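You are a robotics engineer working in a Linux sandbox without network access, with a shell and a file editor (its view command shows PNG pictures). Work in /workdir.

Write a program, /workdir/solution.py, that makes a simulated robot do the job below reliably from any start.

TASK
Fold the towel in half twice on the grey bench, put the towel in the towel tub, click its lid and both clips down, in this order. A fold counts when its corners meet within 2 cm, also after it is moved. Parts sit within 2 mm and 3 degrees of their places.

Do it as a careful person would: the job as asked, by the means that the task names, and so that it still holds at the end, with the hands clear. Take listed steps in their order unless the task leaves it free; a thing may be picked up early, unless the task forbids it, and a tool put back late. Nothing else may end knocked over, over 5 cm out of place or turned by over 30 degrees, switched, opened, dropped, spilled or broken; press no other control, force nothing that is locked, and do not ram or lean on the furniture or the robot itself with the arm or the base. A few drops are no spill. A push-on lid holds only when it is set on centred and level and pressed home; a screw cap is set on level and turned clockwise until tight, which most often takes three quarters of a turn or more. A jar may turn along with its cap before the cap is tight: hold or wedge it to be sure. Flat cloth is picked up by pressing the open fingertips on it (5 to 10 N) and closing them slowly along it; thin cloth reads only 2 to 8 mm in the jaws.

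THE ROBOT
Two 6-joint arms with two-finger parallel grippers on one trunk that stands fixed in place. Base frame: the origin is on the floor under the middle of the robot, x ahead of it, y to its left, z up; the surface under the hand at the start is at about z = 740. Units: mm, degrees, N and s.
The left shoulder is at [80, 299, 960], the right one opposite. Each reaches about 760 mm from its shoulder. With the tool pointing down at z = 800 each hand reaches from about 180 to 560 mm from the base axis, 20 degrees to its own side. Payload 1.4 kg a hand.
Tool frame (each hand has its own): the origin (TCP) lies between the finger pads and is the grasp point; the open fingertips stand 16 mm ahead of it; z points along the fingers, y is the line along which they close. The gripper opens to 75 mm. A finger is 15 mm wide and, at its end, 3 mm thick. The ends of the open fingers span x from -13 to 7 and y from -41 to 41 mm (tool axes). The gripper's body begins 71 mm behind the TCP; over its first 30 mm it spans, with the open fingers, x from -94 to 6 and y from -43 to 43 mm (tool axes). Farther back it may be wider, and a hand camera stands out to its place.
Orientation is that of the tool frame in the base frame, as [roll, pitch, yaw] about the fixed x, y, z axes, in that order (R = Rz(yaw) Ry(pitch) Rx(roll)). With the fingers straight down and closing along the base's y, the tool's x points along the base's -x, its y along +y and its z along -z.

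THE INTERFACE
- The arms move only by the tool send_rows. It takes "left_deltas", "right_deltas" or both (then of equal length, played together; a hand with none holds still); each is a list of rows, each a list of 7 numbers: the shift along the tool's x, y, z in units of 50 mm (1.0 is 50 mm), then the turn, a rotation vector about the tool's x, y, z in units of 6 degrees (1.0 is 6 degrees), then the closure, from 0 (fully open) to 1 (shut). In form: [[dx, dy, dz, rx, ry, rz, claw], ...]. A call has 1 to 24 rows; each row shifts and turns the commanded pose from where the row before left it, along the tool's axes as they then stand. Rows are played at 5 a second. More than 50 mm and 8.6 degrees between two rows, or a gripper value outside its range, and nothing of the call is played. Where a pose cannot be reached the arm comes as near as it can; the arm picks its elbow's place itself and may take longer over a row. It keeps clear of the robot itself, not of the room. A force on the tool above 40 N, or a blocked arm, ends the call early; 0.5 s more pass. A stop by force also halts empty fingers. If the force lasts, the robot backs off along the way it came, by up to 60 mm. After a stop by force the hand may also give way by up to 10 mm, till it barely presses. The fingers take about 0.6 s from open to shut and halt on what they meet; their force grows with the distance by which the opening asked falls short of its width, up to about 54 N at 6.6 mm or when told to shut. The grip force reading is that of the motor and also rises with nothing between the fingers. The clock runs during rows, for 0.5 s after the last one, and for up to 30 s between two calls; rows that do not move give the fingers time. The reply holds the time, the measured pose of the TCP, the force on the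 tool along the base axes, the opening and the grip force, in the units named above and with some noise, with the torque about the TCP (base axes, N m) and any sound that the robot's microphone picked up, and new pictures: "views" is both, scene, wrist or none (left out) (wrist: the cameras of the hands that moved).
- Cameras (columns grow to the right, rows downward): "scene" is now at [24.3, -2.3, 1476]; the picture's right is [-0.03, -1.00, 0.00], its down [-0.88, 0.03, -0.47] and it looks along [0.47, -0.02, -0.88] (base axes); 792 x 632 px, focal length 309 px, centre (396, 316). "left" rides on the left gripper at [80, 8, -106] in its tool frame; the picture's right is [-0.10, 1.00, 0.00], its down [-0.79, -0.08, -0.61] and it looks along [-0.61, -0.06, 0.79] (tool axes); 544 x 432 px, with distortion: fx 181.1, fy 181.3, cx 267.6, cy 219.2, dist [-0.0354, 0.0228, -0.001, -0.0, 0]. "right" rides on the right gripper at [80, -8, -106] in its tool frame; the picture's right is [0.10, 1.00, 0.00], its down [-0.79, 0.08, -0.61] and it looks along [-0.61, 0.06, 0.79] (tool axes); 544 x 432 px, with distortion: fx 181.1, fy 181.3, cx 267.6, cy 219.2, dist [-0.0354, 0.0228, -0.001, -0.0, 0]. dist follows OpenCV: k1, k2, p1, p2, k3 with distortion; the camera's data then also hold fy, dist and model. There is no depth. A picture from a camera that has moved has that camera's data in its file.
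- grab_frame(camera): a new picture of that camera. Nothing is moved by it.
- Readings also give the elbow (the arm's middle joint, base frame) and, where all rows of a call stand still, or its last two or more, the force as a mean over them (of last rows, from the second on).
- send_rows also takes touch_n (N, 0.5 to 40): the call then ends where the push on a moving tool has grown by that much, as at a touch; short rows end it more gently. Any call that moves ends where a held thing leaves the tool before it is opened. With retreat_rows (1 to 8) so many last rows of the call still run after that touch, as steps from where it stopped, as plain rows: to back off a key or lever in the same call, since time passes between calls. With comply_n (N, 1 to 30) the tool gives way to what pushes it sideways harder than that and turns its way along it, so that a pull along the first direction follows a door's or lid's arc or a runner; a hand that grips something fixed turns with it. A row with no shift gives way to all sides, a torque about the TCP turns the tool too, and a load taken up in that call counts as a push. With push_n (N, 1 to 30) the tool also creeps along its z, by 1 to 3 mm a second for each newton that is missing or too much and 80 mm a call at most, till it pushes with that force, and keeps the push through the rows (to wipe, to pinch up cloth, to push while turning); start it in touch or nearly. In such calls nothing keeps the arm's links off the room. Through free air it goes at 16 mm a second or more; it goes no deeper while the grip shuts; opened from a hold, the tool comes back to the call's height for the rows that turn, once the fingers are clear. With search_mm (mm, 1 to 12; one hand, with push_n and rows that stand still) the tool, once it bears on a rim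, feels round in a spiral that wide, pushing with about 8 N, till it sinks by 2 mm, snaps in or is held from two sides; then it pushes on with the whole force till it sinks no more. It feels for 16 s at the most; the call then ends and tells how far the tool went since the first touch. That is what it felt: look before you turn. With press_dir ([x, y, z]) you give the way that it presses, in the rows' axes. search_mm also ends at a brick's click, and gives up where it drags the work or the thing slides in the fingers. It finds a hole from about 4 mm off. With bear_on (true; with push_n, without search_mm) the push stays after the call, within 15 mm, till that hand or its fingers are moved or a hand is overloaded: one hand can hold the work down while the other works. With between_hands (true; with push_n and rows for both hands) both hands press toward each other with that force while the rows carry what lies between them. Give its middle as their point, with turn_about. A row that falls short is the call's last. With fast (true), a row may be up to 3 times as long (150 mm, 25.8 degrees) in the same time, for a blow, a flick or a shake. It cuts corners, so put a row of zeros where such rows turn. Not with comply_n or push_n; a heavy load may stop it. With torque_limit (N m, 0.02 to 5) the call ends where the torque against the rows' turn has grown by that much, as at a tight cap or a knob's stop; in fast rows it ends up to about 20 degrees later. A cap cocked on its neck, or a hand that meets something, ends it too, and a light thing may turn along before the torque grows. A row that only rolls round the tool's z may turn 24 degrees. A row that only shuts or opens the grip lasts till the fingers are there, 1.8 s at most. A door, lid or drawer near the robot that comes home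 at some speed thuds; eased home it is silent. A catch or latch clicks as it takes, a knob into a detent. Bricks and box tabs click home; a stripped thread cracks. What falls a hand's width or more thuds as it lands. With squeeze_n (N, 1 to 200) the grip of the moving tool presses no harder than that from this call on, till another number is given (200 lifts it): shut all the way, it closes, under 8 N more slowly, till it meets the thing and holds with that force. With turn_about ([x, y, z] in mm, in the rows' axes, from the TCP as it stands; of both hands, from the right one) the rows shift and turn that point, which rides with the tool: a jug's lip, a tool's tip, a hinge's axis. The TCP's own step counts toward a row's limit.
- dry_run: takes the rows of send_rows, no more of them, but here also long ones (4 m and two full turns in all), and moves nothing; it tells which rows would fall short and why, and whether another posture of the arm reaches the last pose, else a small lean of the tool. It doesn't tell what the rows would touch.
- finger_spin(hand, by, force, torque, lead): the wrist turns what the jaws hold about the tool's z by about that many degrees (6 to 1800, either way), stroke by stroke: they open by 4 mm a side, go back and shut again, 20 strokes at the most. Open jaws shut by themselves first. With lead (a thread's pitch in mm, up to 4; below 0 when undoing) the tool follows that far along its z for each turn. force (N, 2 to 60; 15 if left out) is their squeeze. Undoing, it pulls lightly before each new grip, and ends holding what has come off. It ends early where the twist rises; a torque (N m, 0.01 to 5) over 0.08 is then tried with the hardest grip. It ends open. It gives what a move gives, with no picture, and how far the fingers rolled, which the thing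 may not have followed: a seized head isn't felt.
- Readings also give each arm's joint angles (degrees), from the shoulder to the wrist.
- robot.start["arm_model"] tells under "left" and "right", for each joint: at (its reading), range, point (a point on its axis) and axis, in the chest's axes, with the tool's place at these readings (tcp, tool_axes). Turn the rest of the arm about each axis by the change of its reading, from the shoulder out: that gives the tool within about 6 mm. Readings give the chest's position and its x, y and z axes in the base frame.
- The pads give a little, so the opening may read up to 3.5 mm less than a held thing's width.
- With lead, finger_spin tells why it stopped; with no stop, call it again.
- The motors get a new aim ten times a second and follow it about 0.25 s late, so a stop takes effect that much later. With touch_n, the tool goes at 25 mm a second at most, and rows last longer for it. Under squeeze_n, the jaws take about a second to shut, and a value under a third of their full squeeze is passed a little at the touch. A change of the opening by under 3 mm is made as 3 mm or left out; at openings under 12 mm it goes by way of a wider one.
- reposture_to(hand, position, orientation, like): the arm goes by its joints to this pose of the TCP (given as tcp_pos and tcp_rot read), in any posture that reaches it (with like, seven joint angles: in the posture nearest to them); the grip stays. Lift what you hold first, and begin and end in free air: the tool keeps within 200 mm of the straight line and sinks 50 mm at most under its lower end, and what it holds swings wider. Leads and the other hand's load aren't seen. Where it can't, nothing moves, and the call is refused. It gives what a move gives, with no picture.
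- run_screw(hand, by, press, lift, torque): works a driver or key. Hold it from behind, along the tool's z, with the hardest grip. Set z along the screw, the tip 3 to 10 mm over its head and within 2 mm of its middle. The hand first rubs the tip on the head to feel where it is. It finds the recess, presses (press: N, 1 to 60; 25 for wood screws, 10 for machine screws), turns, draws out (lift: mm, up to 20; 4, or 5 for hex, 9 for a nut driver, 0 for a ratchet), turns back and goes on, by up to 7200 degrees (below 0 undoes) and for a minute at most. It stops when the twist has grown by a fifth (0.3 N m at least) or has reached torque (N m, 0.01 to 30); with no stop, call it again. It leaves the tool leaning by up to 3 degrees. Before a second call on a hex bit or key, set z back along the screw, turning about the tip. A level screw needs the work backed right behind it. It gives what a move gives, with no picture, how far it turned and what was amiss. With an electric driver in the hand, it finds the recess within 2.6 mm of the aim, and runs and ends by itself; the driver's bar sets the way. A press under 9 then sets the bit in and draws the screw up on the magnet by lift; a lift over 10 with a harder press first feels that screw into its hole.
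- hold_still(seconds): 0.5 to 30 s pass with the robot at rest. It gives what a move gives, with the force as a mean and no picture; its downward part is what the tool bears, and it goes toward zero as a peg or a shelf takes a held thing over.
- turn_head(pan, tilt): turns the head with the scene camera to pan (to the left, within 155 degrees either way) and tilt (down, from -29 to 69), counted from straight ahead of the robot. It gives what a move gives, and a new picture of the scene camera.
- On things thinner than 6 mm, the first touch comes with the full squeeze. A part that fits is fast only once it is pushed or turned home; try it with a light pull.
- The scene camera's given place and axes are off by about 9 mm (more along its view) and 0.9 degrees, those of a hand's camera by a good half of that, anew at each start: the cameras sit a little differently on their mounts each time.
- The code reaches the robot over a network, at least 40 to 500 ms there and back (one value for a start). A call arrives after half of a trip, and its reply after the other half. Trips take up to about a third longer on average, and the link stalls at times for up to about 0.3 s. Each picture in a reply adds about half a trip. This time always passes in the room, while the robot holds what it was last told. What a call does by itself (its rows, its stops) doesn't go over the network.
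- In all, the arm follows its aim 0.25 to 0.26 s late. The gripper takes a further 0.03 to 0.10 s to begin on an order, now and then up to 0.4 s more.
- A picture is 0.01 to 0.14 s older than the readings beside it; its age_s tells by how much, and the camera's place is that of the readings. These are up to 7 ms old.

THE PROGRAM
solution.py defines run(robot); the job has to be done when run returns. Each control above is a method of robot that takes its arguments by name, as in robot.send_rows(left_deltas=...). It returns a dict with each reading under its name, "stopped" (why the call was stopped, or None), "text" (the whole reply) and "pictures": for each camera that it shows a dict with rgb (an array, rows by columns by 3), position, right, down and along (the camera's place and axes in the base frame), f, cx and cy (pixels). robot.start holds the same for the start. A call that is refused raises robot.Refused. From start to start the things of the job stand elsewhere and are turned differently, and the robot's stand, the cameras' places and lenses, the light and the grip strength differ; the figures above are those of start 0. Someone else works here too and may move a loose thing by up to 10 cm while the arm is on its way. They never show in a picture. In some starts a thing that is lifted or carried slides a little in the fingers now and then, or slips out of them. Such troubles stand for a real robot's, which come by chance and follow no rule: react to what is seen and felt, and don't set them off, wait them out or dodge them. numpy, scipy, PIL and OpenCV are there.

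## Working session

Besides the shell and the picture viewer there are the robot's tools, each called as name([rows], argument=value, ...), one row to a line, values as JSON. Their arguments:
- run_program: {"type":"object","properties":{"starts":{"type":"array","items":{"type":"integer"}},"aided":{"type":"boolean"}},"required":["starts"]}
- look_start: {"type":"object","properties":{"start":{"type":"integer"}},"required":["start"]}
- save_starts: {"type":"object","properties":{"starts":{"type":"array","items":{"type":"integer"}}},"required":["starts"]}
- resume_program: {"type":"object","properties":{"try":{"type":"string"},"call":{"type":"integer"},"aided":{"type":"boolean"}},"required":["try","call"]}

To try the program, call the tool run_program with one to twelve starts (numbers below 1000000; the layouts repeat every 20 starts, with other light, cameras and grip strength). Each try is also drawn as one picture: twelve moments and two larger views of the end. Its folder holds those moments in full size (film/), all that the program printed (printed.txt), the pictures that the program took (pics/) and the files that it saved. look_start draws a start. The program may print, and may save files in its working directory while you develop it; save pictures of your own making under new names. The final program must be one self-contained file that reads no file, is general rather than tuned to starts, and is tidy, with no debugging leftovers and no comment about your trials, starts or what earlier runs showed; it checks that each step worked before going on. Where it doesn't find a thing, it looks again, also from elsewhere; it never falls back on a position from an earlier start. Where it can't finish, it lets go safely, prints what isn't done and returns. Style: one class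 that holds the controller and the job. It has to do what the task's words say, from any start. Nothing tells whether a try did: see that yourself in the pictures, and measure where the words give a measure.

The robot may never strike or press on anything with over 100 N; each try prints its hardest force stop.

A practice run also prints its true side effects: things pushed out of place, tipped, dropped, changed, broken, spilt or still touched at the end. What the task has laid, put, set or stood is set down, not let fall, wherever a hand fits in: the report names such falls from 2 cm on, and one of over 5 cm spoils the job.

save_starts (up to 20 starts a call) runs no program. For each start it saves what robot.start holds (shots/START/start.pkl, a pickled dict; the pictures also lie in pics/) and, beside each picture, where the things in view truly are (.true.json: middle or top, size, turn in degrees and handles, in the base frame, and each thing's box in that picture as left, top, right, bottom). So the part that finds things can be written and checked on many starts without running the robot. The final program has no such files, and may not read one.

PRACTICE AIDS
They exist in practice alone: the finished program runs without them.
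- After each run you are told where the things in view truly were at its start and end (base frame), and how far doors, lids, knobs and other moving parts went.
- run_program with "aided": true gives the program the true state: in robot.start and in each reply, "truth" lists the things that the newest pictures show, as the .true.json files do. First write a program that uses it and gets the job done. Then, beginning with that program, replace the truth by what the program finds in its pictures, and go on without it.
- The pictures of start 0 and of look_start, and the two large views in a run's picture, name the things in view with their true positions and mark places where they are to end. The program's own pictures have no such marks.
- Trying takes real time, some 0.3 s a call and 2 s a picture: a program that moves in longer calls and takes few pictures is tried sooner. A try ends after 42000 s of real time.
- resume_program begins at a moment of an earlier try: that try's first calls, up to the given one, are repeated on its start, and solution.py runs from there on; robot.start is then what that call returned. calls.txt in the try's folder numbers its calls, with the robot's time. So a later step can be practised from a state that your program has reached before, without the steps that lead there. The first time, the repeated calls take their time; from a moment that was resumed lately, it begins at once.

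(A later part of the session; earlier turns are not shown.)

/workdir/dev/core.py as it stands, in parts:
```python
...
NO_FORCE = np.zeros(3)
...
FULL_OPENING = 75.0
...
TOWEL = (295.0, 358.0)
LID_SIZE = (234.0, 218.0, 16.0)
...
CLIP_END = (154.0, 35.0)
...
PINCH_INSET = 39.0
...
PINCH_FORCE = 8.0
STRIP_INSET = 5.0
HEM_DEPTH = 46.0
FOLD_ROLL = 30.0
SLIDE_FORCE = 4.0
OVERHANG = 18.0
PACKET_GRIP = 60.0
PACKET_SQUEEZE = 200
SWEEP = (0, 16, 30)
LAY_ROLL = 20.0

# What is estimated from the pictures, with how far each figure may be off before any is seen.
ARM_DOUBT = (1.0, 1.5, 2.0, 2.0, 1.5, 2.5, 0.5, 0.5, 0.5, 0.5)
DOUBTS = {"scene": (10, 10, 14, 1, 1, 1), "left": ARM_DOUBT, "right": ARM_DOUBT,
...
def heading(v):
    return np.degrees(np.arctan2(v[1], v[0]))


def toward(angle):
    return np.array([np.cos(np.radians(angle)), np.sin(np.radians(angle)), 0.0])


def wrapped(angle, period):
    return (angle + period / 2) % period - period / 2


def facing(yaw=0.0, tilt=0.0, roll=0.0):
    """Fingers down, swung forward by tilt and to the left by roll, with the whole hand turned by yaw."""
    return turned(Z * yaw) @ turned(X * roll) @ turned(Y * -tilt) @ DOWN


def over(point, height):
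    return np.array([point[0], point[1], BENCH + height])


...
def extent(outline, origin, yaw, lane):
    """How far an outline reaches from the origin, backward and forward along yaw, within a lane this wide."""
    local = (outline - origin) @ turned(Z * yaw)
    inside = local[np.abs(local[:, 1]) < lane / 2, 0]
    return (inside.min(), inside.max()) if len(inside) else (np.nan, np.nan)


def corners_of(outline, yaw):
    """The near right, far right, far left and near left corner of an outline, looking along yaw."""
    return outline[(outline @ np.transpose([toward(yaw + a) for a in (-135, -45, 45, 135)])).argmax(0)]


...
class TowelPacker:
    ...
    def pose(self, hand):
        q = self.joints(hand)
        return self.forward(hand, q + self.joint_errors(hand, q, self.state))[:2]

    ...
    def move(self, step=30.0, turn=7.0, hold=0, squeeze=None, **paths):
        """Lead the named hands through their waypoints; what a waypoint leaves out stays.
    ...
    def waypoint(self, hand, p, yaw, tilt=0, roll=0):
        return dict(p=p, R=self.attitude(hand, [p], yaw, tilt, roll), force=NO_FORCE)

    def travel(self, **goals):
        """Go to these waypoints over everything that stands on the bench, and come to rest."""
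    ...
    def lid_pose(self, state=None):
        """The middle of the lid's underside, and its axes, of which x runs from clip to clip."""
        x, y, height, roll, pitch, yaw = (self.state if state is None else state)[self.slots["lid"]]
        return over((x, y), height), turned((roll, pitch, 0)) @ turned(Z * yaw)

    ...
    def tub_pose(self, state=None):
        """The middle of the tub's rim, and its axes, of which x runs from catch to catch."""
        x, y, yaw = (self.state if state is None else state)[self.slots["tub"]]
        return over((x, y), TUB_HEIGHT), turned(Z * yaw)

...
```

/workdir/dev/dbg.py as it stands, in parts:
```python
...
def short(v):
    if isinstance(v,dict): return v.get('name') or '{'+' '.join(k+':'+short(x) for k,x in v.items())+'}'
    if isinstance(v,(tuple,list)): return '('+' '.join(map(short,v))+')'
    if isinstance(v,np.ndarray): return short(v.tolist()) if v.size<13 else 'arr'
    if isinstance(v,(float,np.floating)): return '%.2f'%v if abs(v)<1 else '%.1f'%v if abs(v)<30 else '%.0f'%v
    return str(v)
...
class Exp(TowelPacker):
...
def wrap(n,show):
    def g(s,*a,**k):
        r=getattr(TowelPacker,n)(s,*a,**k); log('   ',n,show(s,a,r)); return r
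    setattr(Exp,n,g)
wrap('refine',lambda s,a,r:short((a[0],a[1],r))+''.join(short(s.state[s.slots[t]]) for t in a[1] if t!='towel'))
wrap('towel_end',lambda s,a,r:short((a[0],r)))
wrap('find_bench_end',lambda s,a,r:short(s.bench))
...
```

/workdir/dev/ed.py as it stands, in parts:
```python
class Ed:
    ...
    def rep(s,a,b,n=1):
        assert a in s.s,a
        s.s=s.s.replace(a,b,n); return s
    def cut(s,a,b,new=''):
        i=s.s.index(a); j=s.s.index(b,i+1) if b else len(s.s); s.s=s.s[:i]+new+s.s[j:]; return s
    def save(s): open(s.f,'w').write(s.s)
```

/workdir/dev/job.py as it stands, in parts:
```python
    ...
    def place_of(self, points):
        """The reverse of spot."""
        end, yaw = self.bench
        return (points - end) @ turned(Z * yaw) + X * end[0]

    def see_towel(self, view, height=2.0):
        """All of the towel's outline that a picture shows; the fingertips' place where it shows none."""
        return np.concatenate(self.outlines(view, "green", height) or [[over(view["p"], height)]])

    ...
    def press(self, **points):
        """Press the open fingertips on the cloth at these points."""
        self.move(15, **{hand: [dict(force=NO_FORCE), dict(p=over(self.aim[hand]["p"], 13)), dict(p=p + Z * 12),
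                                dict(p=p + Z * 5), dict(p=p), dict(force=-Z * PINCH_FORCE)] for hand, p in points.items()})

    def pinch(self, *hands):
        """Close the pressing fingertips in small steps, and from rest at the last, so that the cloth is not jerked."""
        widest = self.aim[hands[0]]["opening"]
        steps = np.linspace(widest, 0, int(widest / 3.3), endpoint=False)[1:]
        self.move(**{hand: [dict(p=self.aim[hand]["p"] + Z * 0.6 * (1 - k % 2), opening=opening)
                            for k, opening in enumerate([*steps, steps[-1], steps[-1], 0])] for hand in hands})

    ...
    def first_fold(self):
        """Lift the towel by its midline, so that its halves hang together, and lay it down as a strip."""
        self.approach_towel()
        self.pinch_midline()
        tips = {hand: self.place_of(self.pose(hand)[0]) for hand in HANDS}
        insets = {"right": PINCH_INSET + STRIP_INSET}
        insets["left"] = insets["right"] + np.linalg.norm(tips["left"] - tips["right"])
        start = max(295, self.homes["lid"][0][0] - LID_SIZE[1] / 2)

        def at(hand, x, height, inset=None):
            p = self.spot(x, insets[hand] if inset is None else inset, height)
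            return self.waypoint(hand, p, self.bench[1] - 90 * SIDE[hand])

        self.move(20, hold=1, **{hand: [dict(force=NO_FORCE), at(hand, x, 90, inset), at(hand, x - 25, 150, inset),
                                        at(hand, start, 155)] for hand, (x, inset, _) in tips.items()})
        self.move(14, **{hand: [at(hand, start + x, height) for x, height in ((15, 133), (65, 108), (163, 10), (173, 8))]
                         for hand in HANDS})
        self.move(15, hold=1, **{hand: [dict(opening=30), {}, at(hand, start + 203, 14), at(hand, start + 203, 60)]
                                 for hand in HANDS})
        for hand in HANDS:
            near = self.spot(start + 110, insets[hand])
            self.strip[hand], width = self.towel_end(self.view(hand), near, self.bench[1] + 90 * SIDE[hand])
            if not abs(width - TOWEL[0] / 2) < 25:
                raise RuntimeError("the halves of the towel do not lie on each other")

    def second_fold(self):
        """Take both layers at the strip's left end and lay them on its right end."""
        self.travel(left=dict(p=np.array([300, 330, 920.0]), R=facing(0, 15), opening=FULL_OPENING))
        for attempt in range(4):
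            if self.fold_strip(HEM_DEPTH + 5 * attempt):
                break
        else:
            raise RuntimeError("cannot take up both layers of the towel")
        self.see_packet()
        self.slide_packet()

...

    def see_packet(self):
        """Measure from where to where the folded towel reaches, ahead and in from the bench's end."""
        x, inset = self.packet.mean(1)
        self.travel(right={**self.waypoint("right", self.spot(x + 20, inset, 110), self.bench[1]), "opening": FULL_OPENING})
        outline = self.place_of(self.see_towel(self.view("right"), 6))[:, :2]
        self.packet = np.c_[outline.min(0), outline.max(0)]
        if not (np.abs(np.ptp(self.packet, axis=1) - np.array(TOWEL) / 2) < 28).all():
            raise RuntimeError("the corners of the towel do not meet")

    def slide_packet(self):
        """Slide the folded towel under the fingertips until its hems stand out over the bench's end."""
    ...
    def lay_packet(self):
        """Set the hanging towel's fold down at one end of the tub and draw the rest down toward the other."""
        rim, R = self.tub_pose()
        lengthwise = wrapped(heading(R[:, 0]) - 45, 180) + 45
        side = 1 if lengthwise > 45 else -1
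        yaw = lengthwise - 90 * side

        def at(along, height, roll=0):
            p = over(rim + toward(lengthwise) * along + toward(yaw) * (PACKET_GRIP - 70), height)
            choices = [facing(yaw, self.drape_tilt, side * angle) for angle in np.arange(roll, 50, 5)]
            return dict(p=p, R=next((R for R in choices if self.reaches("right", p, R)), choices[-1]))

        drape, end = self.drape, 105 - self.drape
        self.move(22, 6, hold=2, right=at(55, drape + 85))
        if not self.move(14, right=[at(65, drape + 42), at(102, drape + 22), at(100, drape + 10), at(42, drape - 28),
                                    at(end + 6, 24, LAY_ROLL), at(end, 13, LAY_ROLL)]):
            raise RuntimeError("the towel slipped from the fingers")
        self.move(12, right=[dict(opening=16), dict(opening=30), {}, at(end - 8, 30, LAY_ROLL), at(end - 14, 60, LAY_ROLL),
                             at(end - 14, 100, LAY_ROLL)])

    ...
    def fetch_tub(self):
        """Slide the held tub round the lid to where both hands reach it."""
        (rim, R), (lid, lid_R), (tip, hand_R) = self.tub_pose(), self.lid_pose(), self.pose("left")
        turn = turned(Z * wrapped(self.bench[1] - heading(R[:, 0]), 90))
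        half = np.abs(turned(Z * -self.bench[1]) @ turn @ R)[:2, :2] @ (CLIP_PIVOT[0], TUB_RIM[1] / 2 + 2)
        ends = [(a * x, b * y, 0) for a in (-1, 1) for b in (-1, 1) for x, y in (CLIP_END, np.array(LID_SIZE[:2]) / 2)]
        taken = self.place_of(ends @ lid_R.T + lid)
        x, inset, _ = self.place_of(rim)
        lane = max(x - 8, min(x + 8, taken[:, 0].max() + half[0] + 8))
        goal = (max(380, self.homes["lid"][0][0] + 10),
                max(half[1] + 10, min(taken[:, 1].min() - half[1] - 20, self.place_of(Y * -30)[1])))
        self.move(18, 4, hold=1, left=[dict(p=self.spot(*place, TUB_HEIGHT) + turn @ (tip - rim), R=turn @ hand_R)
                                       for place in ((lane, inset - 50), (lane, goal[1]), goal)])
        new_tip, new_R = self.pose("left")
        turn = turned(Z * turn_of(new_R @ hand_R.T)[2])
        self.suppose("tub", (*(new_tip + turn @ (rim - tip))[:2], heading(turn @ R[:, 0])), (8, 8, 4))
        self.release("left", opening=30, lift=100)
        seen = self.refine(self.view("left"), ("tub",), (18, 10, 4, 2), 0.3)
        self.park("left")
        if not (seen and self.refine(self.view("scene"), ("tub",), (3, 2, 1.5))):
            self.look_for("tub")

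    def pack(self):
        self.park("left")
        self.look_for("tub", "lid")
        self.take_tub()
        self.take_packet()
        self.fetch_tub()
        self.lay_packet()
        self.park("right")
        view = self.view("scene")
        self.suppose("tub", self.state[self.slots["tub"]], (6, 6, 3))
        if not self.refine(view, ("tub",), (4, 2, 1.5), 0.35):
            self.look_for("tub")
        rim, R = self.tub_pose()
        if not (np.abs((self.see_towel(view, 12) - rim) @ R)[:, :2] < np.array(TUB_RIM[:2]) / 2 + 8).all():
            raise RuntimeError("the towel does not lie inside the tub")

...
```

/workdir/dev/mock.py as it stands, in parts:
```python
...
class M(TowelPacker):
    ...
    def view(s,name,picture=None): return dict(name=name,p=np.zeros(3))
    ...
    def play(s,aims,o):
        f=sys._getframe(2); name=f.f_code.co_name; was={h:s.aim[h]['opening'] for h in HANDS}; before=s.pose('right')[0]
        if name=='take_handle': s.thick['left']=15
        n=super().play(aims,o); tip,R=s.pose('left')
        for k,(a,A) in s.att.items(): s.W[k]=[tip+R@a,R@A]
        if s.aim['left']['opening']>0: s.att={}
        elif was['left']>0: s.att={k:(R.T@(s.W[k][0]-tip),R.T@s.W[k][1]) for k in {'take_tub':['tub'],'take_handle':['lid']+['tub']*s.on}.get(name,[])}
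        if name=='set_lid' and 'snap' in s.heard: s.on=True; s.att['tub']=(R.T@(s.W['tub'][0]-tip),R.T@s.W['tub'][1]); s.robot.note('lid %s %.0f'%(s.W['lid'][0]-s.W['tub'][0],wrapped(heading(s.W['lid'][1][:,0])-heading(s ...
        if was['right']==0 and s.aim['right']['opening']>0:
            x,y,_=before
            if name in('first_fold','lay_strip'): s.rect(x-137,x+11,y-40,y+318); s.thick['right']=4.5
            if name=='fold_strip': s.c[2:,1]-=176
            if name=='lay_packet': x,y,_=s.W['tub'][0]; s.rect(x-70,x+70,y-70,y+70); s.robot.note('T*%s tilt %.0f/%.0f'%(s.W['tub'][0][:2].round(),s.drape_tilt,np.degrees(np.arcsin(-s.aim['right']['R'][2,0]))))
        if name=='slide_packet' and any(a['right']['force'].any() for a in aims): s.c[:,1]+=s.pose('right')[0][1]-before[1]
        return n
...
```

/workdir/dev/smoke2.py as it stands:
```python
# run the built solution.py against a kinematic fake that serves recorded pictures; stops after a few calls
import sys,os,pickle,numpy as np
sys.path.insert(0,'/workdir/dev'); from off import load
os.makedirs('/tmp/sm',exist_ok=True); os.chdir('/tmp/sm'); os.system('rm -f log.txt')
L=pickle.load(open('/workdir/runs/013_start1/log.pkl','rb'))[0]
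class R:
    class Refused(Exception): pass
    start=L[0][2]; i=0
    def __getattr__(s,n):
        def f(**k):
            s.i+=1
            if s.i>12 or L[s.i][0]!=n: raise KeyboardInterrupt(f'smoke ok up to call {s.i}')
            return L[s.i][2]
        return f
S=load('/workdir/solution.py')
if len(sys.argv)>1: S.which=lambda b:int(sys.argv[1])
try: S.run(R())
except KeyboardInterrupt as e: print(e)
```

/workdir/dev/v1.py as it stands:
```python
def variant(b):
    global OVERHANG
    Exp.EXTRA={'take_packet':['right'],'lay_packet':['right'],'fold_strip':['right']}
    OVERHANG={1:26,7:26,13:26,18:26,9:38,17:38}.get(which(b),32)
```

View /workdir/pics/z.png

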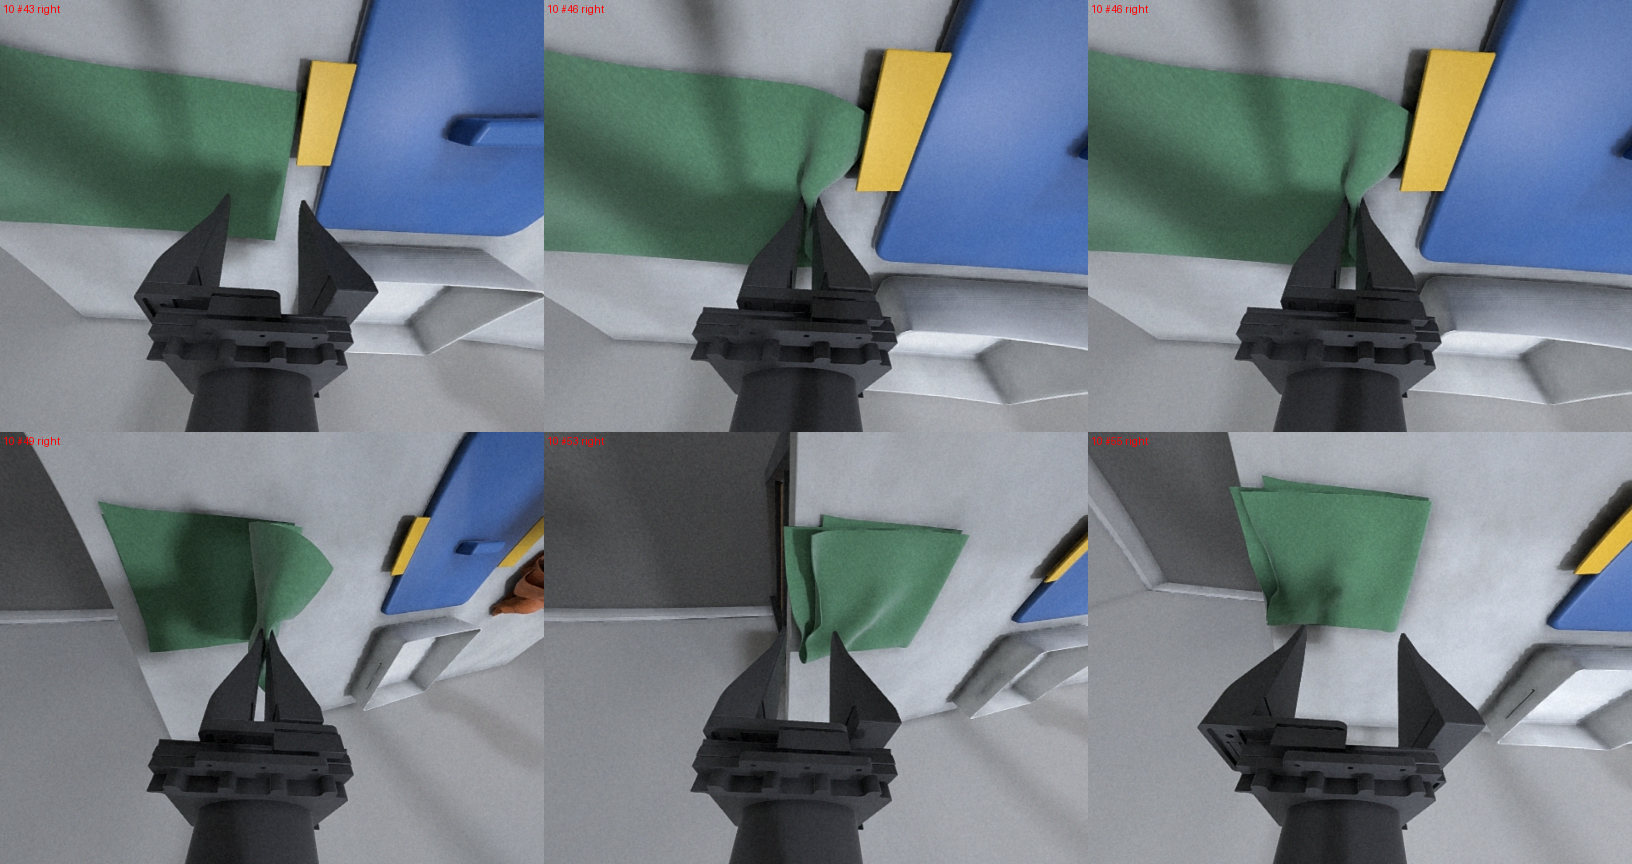

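```bash
cd /workdir/dev && python3 - <<'E'
from ed import Ed
e=Ed('job.py')
e.rep('''        insets = {"right": PINCH_INSET + STRIP_INSET}
''','''        insets = {"right": PINCH_INSET + np.clip(self.lid_outline()[:, 1].min() - TOWEL[1] - 7, -15, 3)}
''')
e.cut('    def second_fold(self):','    def see_packet(self):','''    def pinch_hem(self, yaw, depth):
        """Pinch the strip so far in from its left end. Gives where, and how far that end stands out from there."""
        ahead, left, opening = toward(yaw), toward(yaw + 90), depth + 9
        p = self.strip["left"] - left * (depth - opening / 2)
        self.travel(right=dict(self.waypoint("right", p + Z * 50, yaw), opening=opening))
        outline = self.see_towel(self.view("right"))
        p = p + left * (extent(outline, p, yaw + 90, 60)[1] - depth + opening / 2)
        p = p + ahead * (extent(outline, p - left * 10, yaw, 30)[0] + TOWEL[0] / 4)
        if np.isnan(p).any():
            raise RuntimeError("cannot see the left end of the folded towel")
        self.press(right=p)
        self.pinch("right")
        p = over(self.pose("right")[0], 0)
        return p, np.clip((corners_of(self.see_towel(self.view("right")), yaw)[3] - p) @ left, 26, depth)

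    def second_fold(self):
        """Take both layers at the strip's left end, lay them on its right end, and brush their hem flat."""
        yaw = heading(self.strip["left"] - self.strip["right"]) - 90
        ahead, left = toward(yaw), toward(yaw + 90)

        def arc(start, end, *angles):
            height = 0.4 * np.linalg.norm(end - start)
            return [self.waypoint("right", (start + end + (start - end) * toward(angle)[0]) / 2
                                  + Z * (11 + height * toward(angle)[1]), yaw, 0, FOLD_ROLL * angle / 180) for angle in angles]

        self.travel(left=dict(p=np.array([300, 330, 920.0]), R=facing(0, 15), opening=FULL_OPENING))
        for deeper in (0, 5, 0, 10, 15):
            p, flap = self.pinch_hem(yaw, HEM_DEPTH + deeper)
            goal = p - left * (TOWEL[1] - 2 * flap - 20)
            if self.opening("right") > BOTH_LAYERS + 0.5:
                self.move(18, hold=1, right=[dict(force=NO_FORCE), *arc(p, goal, 15, 40, 65, 90, 115)])
                if self.opening("right") > BOTH_LAYERS:
                    break
                self.move(18, right=arc(p, goal, 90, 65, 40, 15, 0))
            self.move(12, right=[dict(force=NO_FORCE), dict(p=p + Z * 10, opening=36), {}, dict(p=p + left * 20 + Z * 25)])
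        else:
            raise RuntimeError("cannot take up both layers of the towel")
        corner = corners_of(self.see_towel(self.view("right"), 0), yaw)[0]
        goal = over(corner + ahead * (TOWEL[0] / 4 - 4) + left * (flap + 12 - LAYER_CREEP * self.tub_lie()[1]), 0)
        past = goal - left * (flap + 28)
        self.move(12, right=arc(p, goal, 140, 160, 180))
        self.move(12, right=[dict(opening=36), {}, {}, dict(p=past + Z * 16), dict(p=past + Z * 70)])
        self.packet = self.place_of(goal + left * (TOWEL[1] / 4 - flap))[:2, None] + np.outer(TOWEL, (-0.25, 0.25))
        self.see_packet()

''')
e.rep('''        rim, R = self.tub_pose()
        lengthwise = wrapped(heading(R[:, 0]) - 45, 180) + 45
        side = 1 if lengthwise > 45 else -1
''','''        rim, (lengthwise, side) = self.tub_pose()[0], self.tub_lie()
''')
e.rep('''    def see_towel(self''','''    def lid_outline(self):
        """The places on the bench of the corners of the lid and of its open clips."""
        lid, R = self.lid_pose()
        corners = [(a * x, b * y, 0) for a in (-1, 1) for b in (-1, 1) for x, y in (CLIP_END, np.array(LID_SIZE[:2]) / 2)]
        return self.place_of(corners @ R.T + lid)

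    def tub_lie(self):
        """The heading of the tub's length; and 1 where that runs across, or -1 where it runs away from the robot."""
        lengthwise = wrapped(heading(self.tub_pose()[1][:, 0]) - 45, 180) + 45
        return lengthwise, 1 if lengthwise > 45 else -1

    def see_towel(self''')
e.rep('''        (rim, R), (lid, lid_R), (tip, hand_R) = self.tub_pose(), self.lid_pose(), self.pose("left")
''','''        (rim, R), (tip, hand_R), taken = self.tub_pose(), self.pose("left"), self.lid_outline()
''')
e.cut('        ends = [(a * x, b * y, 0)','        x, inset, _ = self.place_of(rim)')
e.rep('''    def pack(self):
''','''    def pack(self):
        """Put the folded towel in the tub."""
        self.slide_packet()
''')
e.save()
Ed('core.py').rep('STRIP_INSET = 5.0\n','').rep('SWEEP = (0, 16, 30)\n','').rep('OVERHANG = 18.0','OVERHANG = 20.0').rep('PACKET_SQUEEZE = 200','PACKET_SQUEEZE = 8').rep('HEM_DEPTH = 46.0\n','HEM_DEPTH = 46.0\nBOTH_LAYERS = 3.0\n').rep('LAY_ROLL = 20.0\n','LAY_ROLL = 20.0\n# The layers that come to lie on top in the tub fall short as the towel is laid; the second fold allows for it.\nLAYER_CREEP = 5.0\n').save()
Ed('mock.py').rep("name=='fold_strip'","name=='second_fold'").save()
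Ed('dbg.py').rep("wrap('towel_end'","wrap('halves',lambda s,a,r:short((a[0],r,s.opening(a[0]))))\nwrap('pinch_hem',lambda s,a,r:short((r,s.opening('right'))))\nwrap('see_side',lambda s,a,r:short((a[0],np.linalg.norm(r[0]-r[1]))))\nwrap('towel_end'").save()
open('v1.py','w').write('''def variant(b):
    Exp.EXTRA={'lay_packet':['right']}
''')
E
python3 mock.py 2>&1 | cut -c1-150; sh mk.sh v1.py; python3 smoke2.py; cat /tmp/sm/log.txt | cut -c1-150 | tail -5; grep -n squeeze core.py job.py
```

```text
0 t204 home [-11.   0.] 0 ['lay_packet: T*[380. -65.] tilt 15/14', 'set_lid: lid [  0.  -0. -51.] 0']
1 t203 home [-10.   0.] -0 ['lay_packet: T*[380. -40.] tilt 15/14', 'set_lid: lid [  0.  -0. -51.] 0']
2 t201 home [-10.   0.] -0 ['smooth: arms 128', 'lay_packet: T*[ 380. -114.] tilt 15/14', 'set_lid: lid [ -0.   0. -51.] 0']
3 t205 home [-11.   0.] 0 ['second_fold: jump left [480.7 -40.2 887.8] [ -1.4 -16.5  30.1 -13.4   2.4   5.7]', 'lay_packet: T*[ 399. -138.] tilt 15/14
4 t202 home [-13.   1.] -0 ['lay_packet: T*[ 380. -125.] tilt 15/14', 'set_lid: lid [ -0.   0. -51.] 0']
5 t215 home [-13.  -0.] 0 ['park: stand left [341.7 113.6 895.3]', 'lay_packet: T*[390. -30.] tilt 15/14', 'set_lid: lid [ -0.   0. -51.] -0']
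6 t209 home [-12.   1.] -0 ['lay_packet: T*[ 380. -108.] tilt 15/14', 'set_lid: lid [ -0.   0. -51.] -0']
7 t203 home [-13.   1.] -0 ['lay_packet: T*[ 380. -126.] tilt 15/14', 'set_lid: lid [ -0.   0. -51.] -0']
8 t212 home [-10.  -0.] 0 ['lay_packet: T*[380. -73.] tilt 15/14', 'set_lid: lid [ -0.   0. -51.] -0']
9 t208 home [-12.  -0.] 0 ['lay_packet: T*[394. -30.] tilt 15/14', 'set_lid: lid [ -0.   0. -51.] 0']
10 t202 home [-10.  -0.] -0 ['lay_packet: T*[ 380. -133.] tilt 15/14', 'set_lid: lid [ -0.   0. -51.] 0']
11 t211 home [-12.   0.] -0 ['lay_packet: T*[ 397. -102.] tilt 15/14', 'set_lid: lid [ -0.   0. -51.] -0']
12 t205 home [-10.   0.] -0 ['lay_packet: T*[380. -65.] tilt 15/14', 'set_lid: lid [  0.  -0. -51.] 0']
13 t213 home [-12.  -0.] 0 ['lay_packet: T*[397. -30.] tilt 15/14', 'set_lid: lid [ -0.   0. -51.] -0']
14 t211 home [-13.   1.] -0 ['lay_packet: T*[390. -71.] tilt 15/14', 'set_lid: lid [ -0.   0. -51.] -0']
15 t212 home [-11.   0.] -0 ['second_fold: jump left [503.6   5.7 887.8] [ -1.3 -16.7  30.6 -14.5   2.4   6.1]', 'lay_packet: T*[439. -97.] tilt 15/14
16 t203 home [-10.   0.] -0 ['lay_packet: T*[380. -65.] tilt 15/14', 'set_lid: lid [  0.  -0. -51.] 0']
17 t205 home [-13.   1.] -0 ['lay_packet: T*[ 380. -138.] tilt 15/14', 'set_lid: lid [ -0.   0. -51.] 0']
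18 t209 home [-12.  -0.] 0 ['lay_packet: T*[400. -30.] tilt 15/14', 'set_lid: lid [ -0.   0. -51.] 0']
19 t204 home [-11.   0.] -0 ['smooth: arms 128', 'lay_packet: T*[ 380. -145.] tilt 15/14', 'set_lid: lid [ -0.   0. -51.] 0']
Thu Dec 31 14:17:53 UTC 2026
smoke ok up to call 12
#7 t20 r2 smooth  r(535 -171 26.4) e8 o75.0 | d 294 295 353 357 x463 c0(271 -296 743) c3(253 57 741) top 747
#8 t24 r2 hover  l(414 43 53) e22 o40.0 r(415 -242 51) e5 o40.0 | 
    see_side (left 293)
    see_side (right 296)
#11 t27 r2 press  l(410 41 2.1) e12 o40.0 r(422 -246 2.3) e3 o40.0 | 
core.py:338:    def move(self, step=30.0, turn=7.0, hold=0, squeeze=None, **paths):
core.py:356:            played = self.play(aims[:24], dict(squeeze_n=squeeze) if squeeze else {})
job.py:324:            self.move(hold=4, squeeze=PACKET_SQUEEZE, right=dict(opening=0))
job.py:512:        """Sweep a clip down with one fingertip, bear on the lid with the other, and squeeze. True where it clicked."""
job.py:522:        for squeeze in (8, 14, 20, 26):
job.py:524:                self.move(left=[dict(opening=opening - squeeze, p=points[-1] + Z * 0.5 * (k % 2)) for k in range(3)])
```

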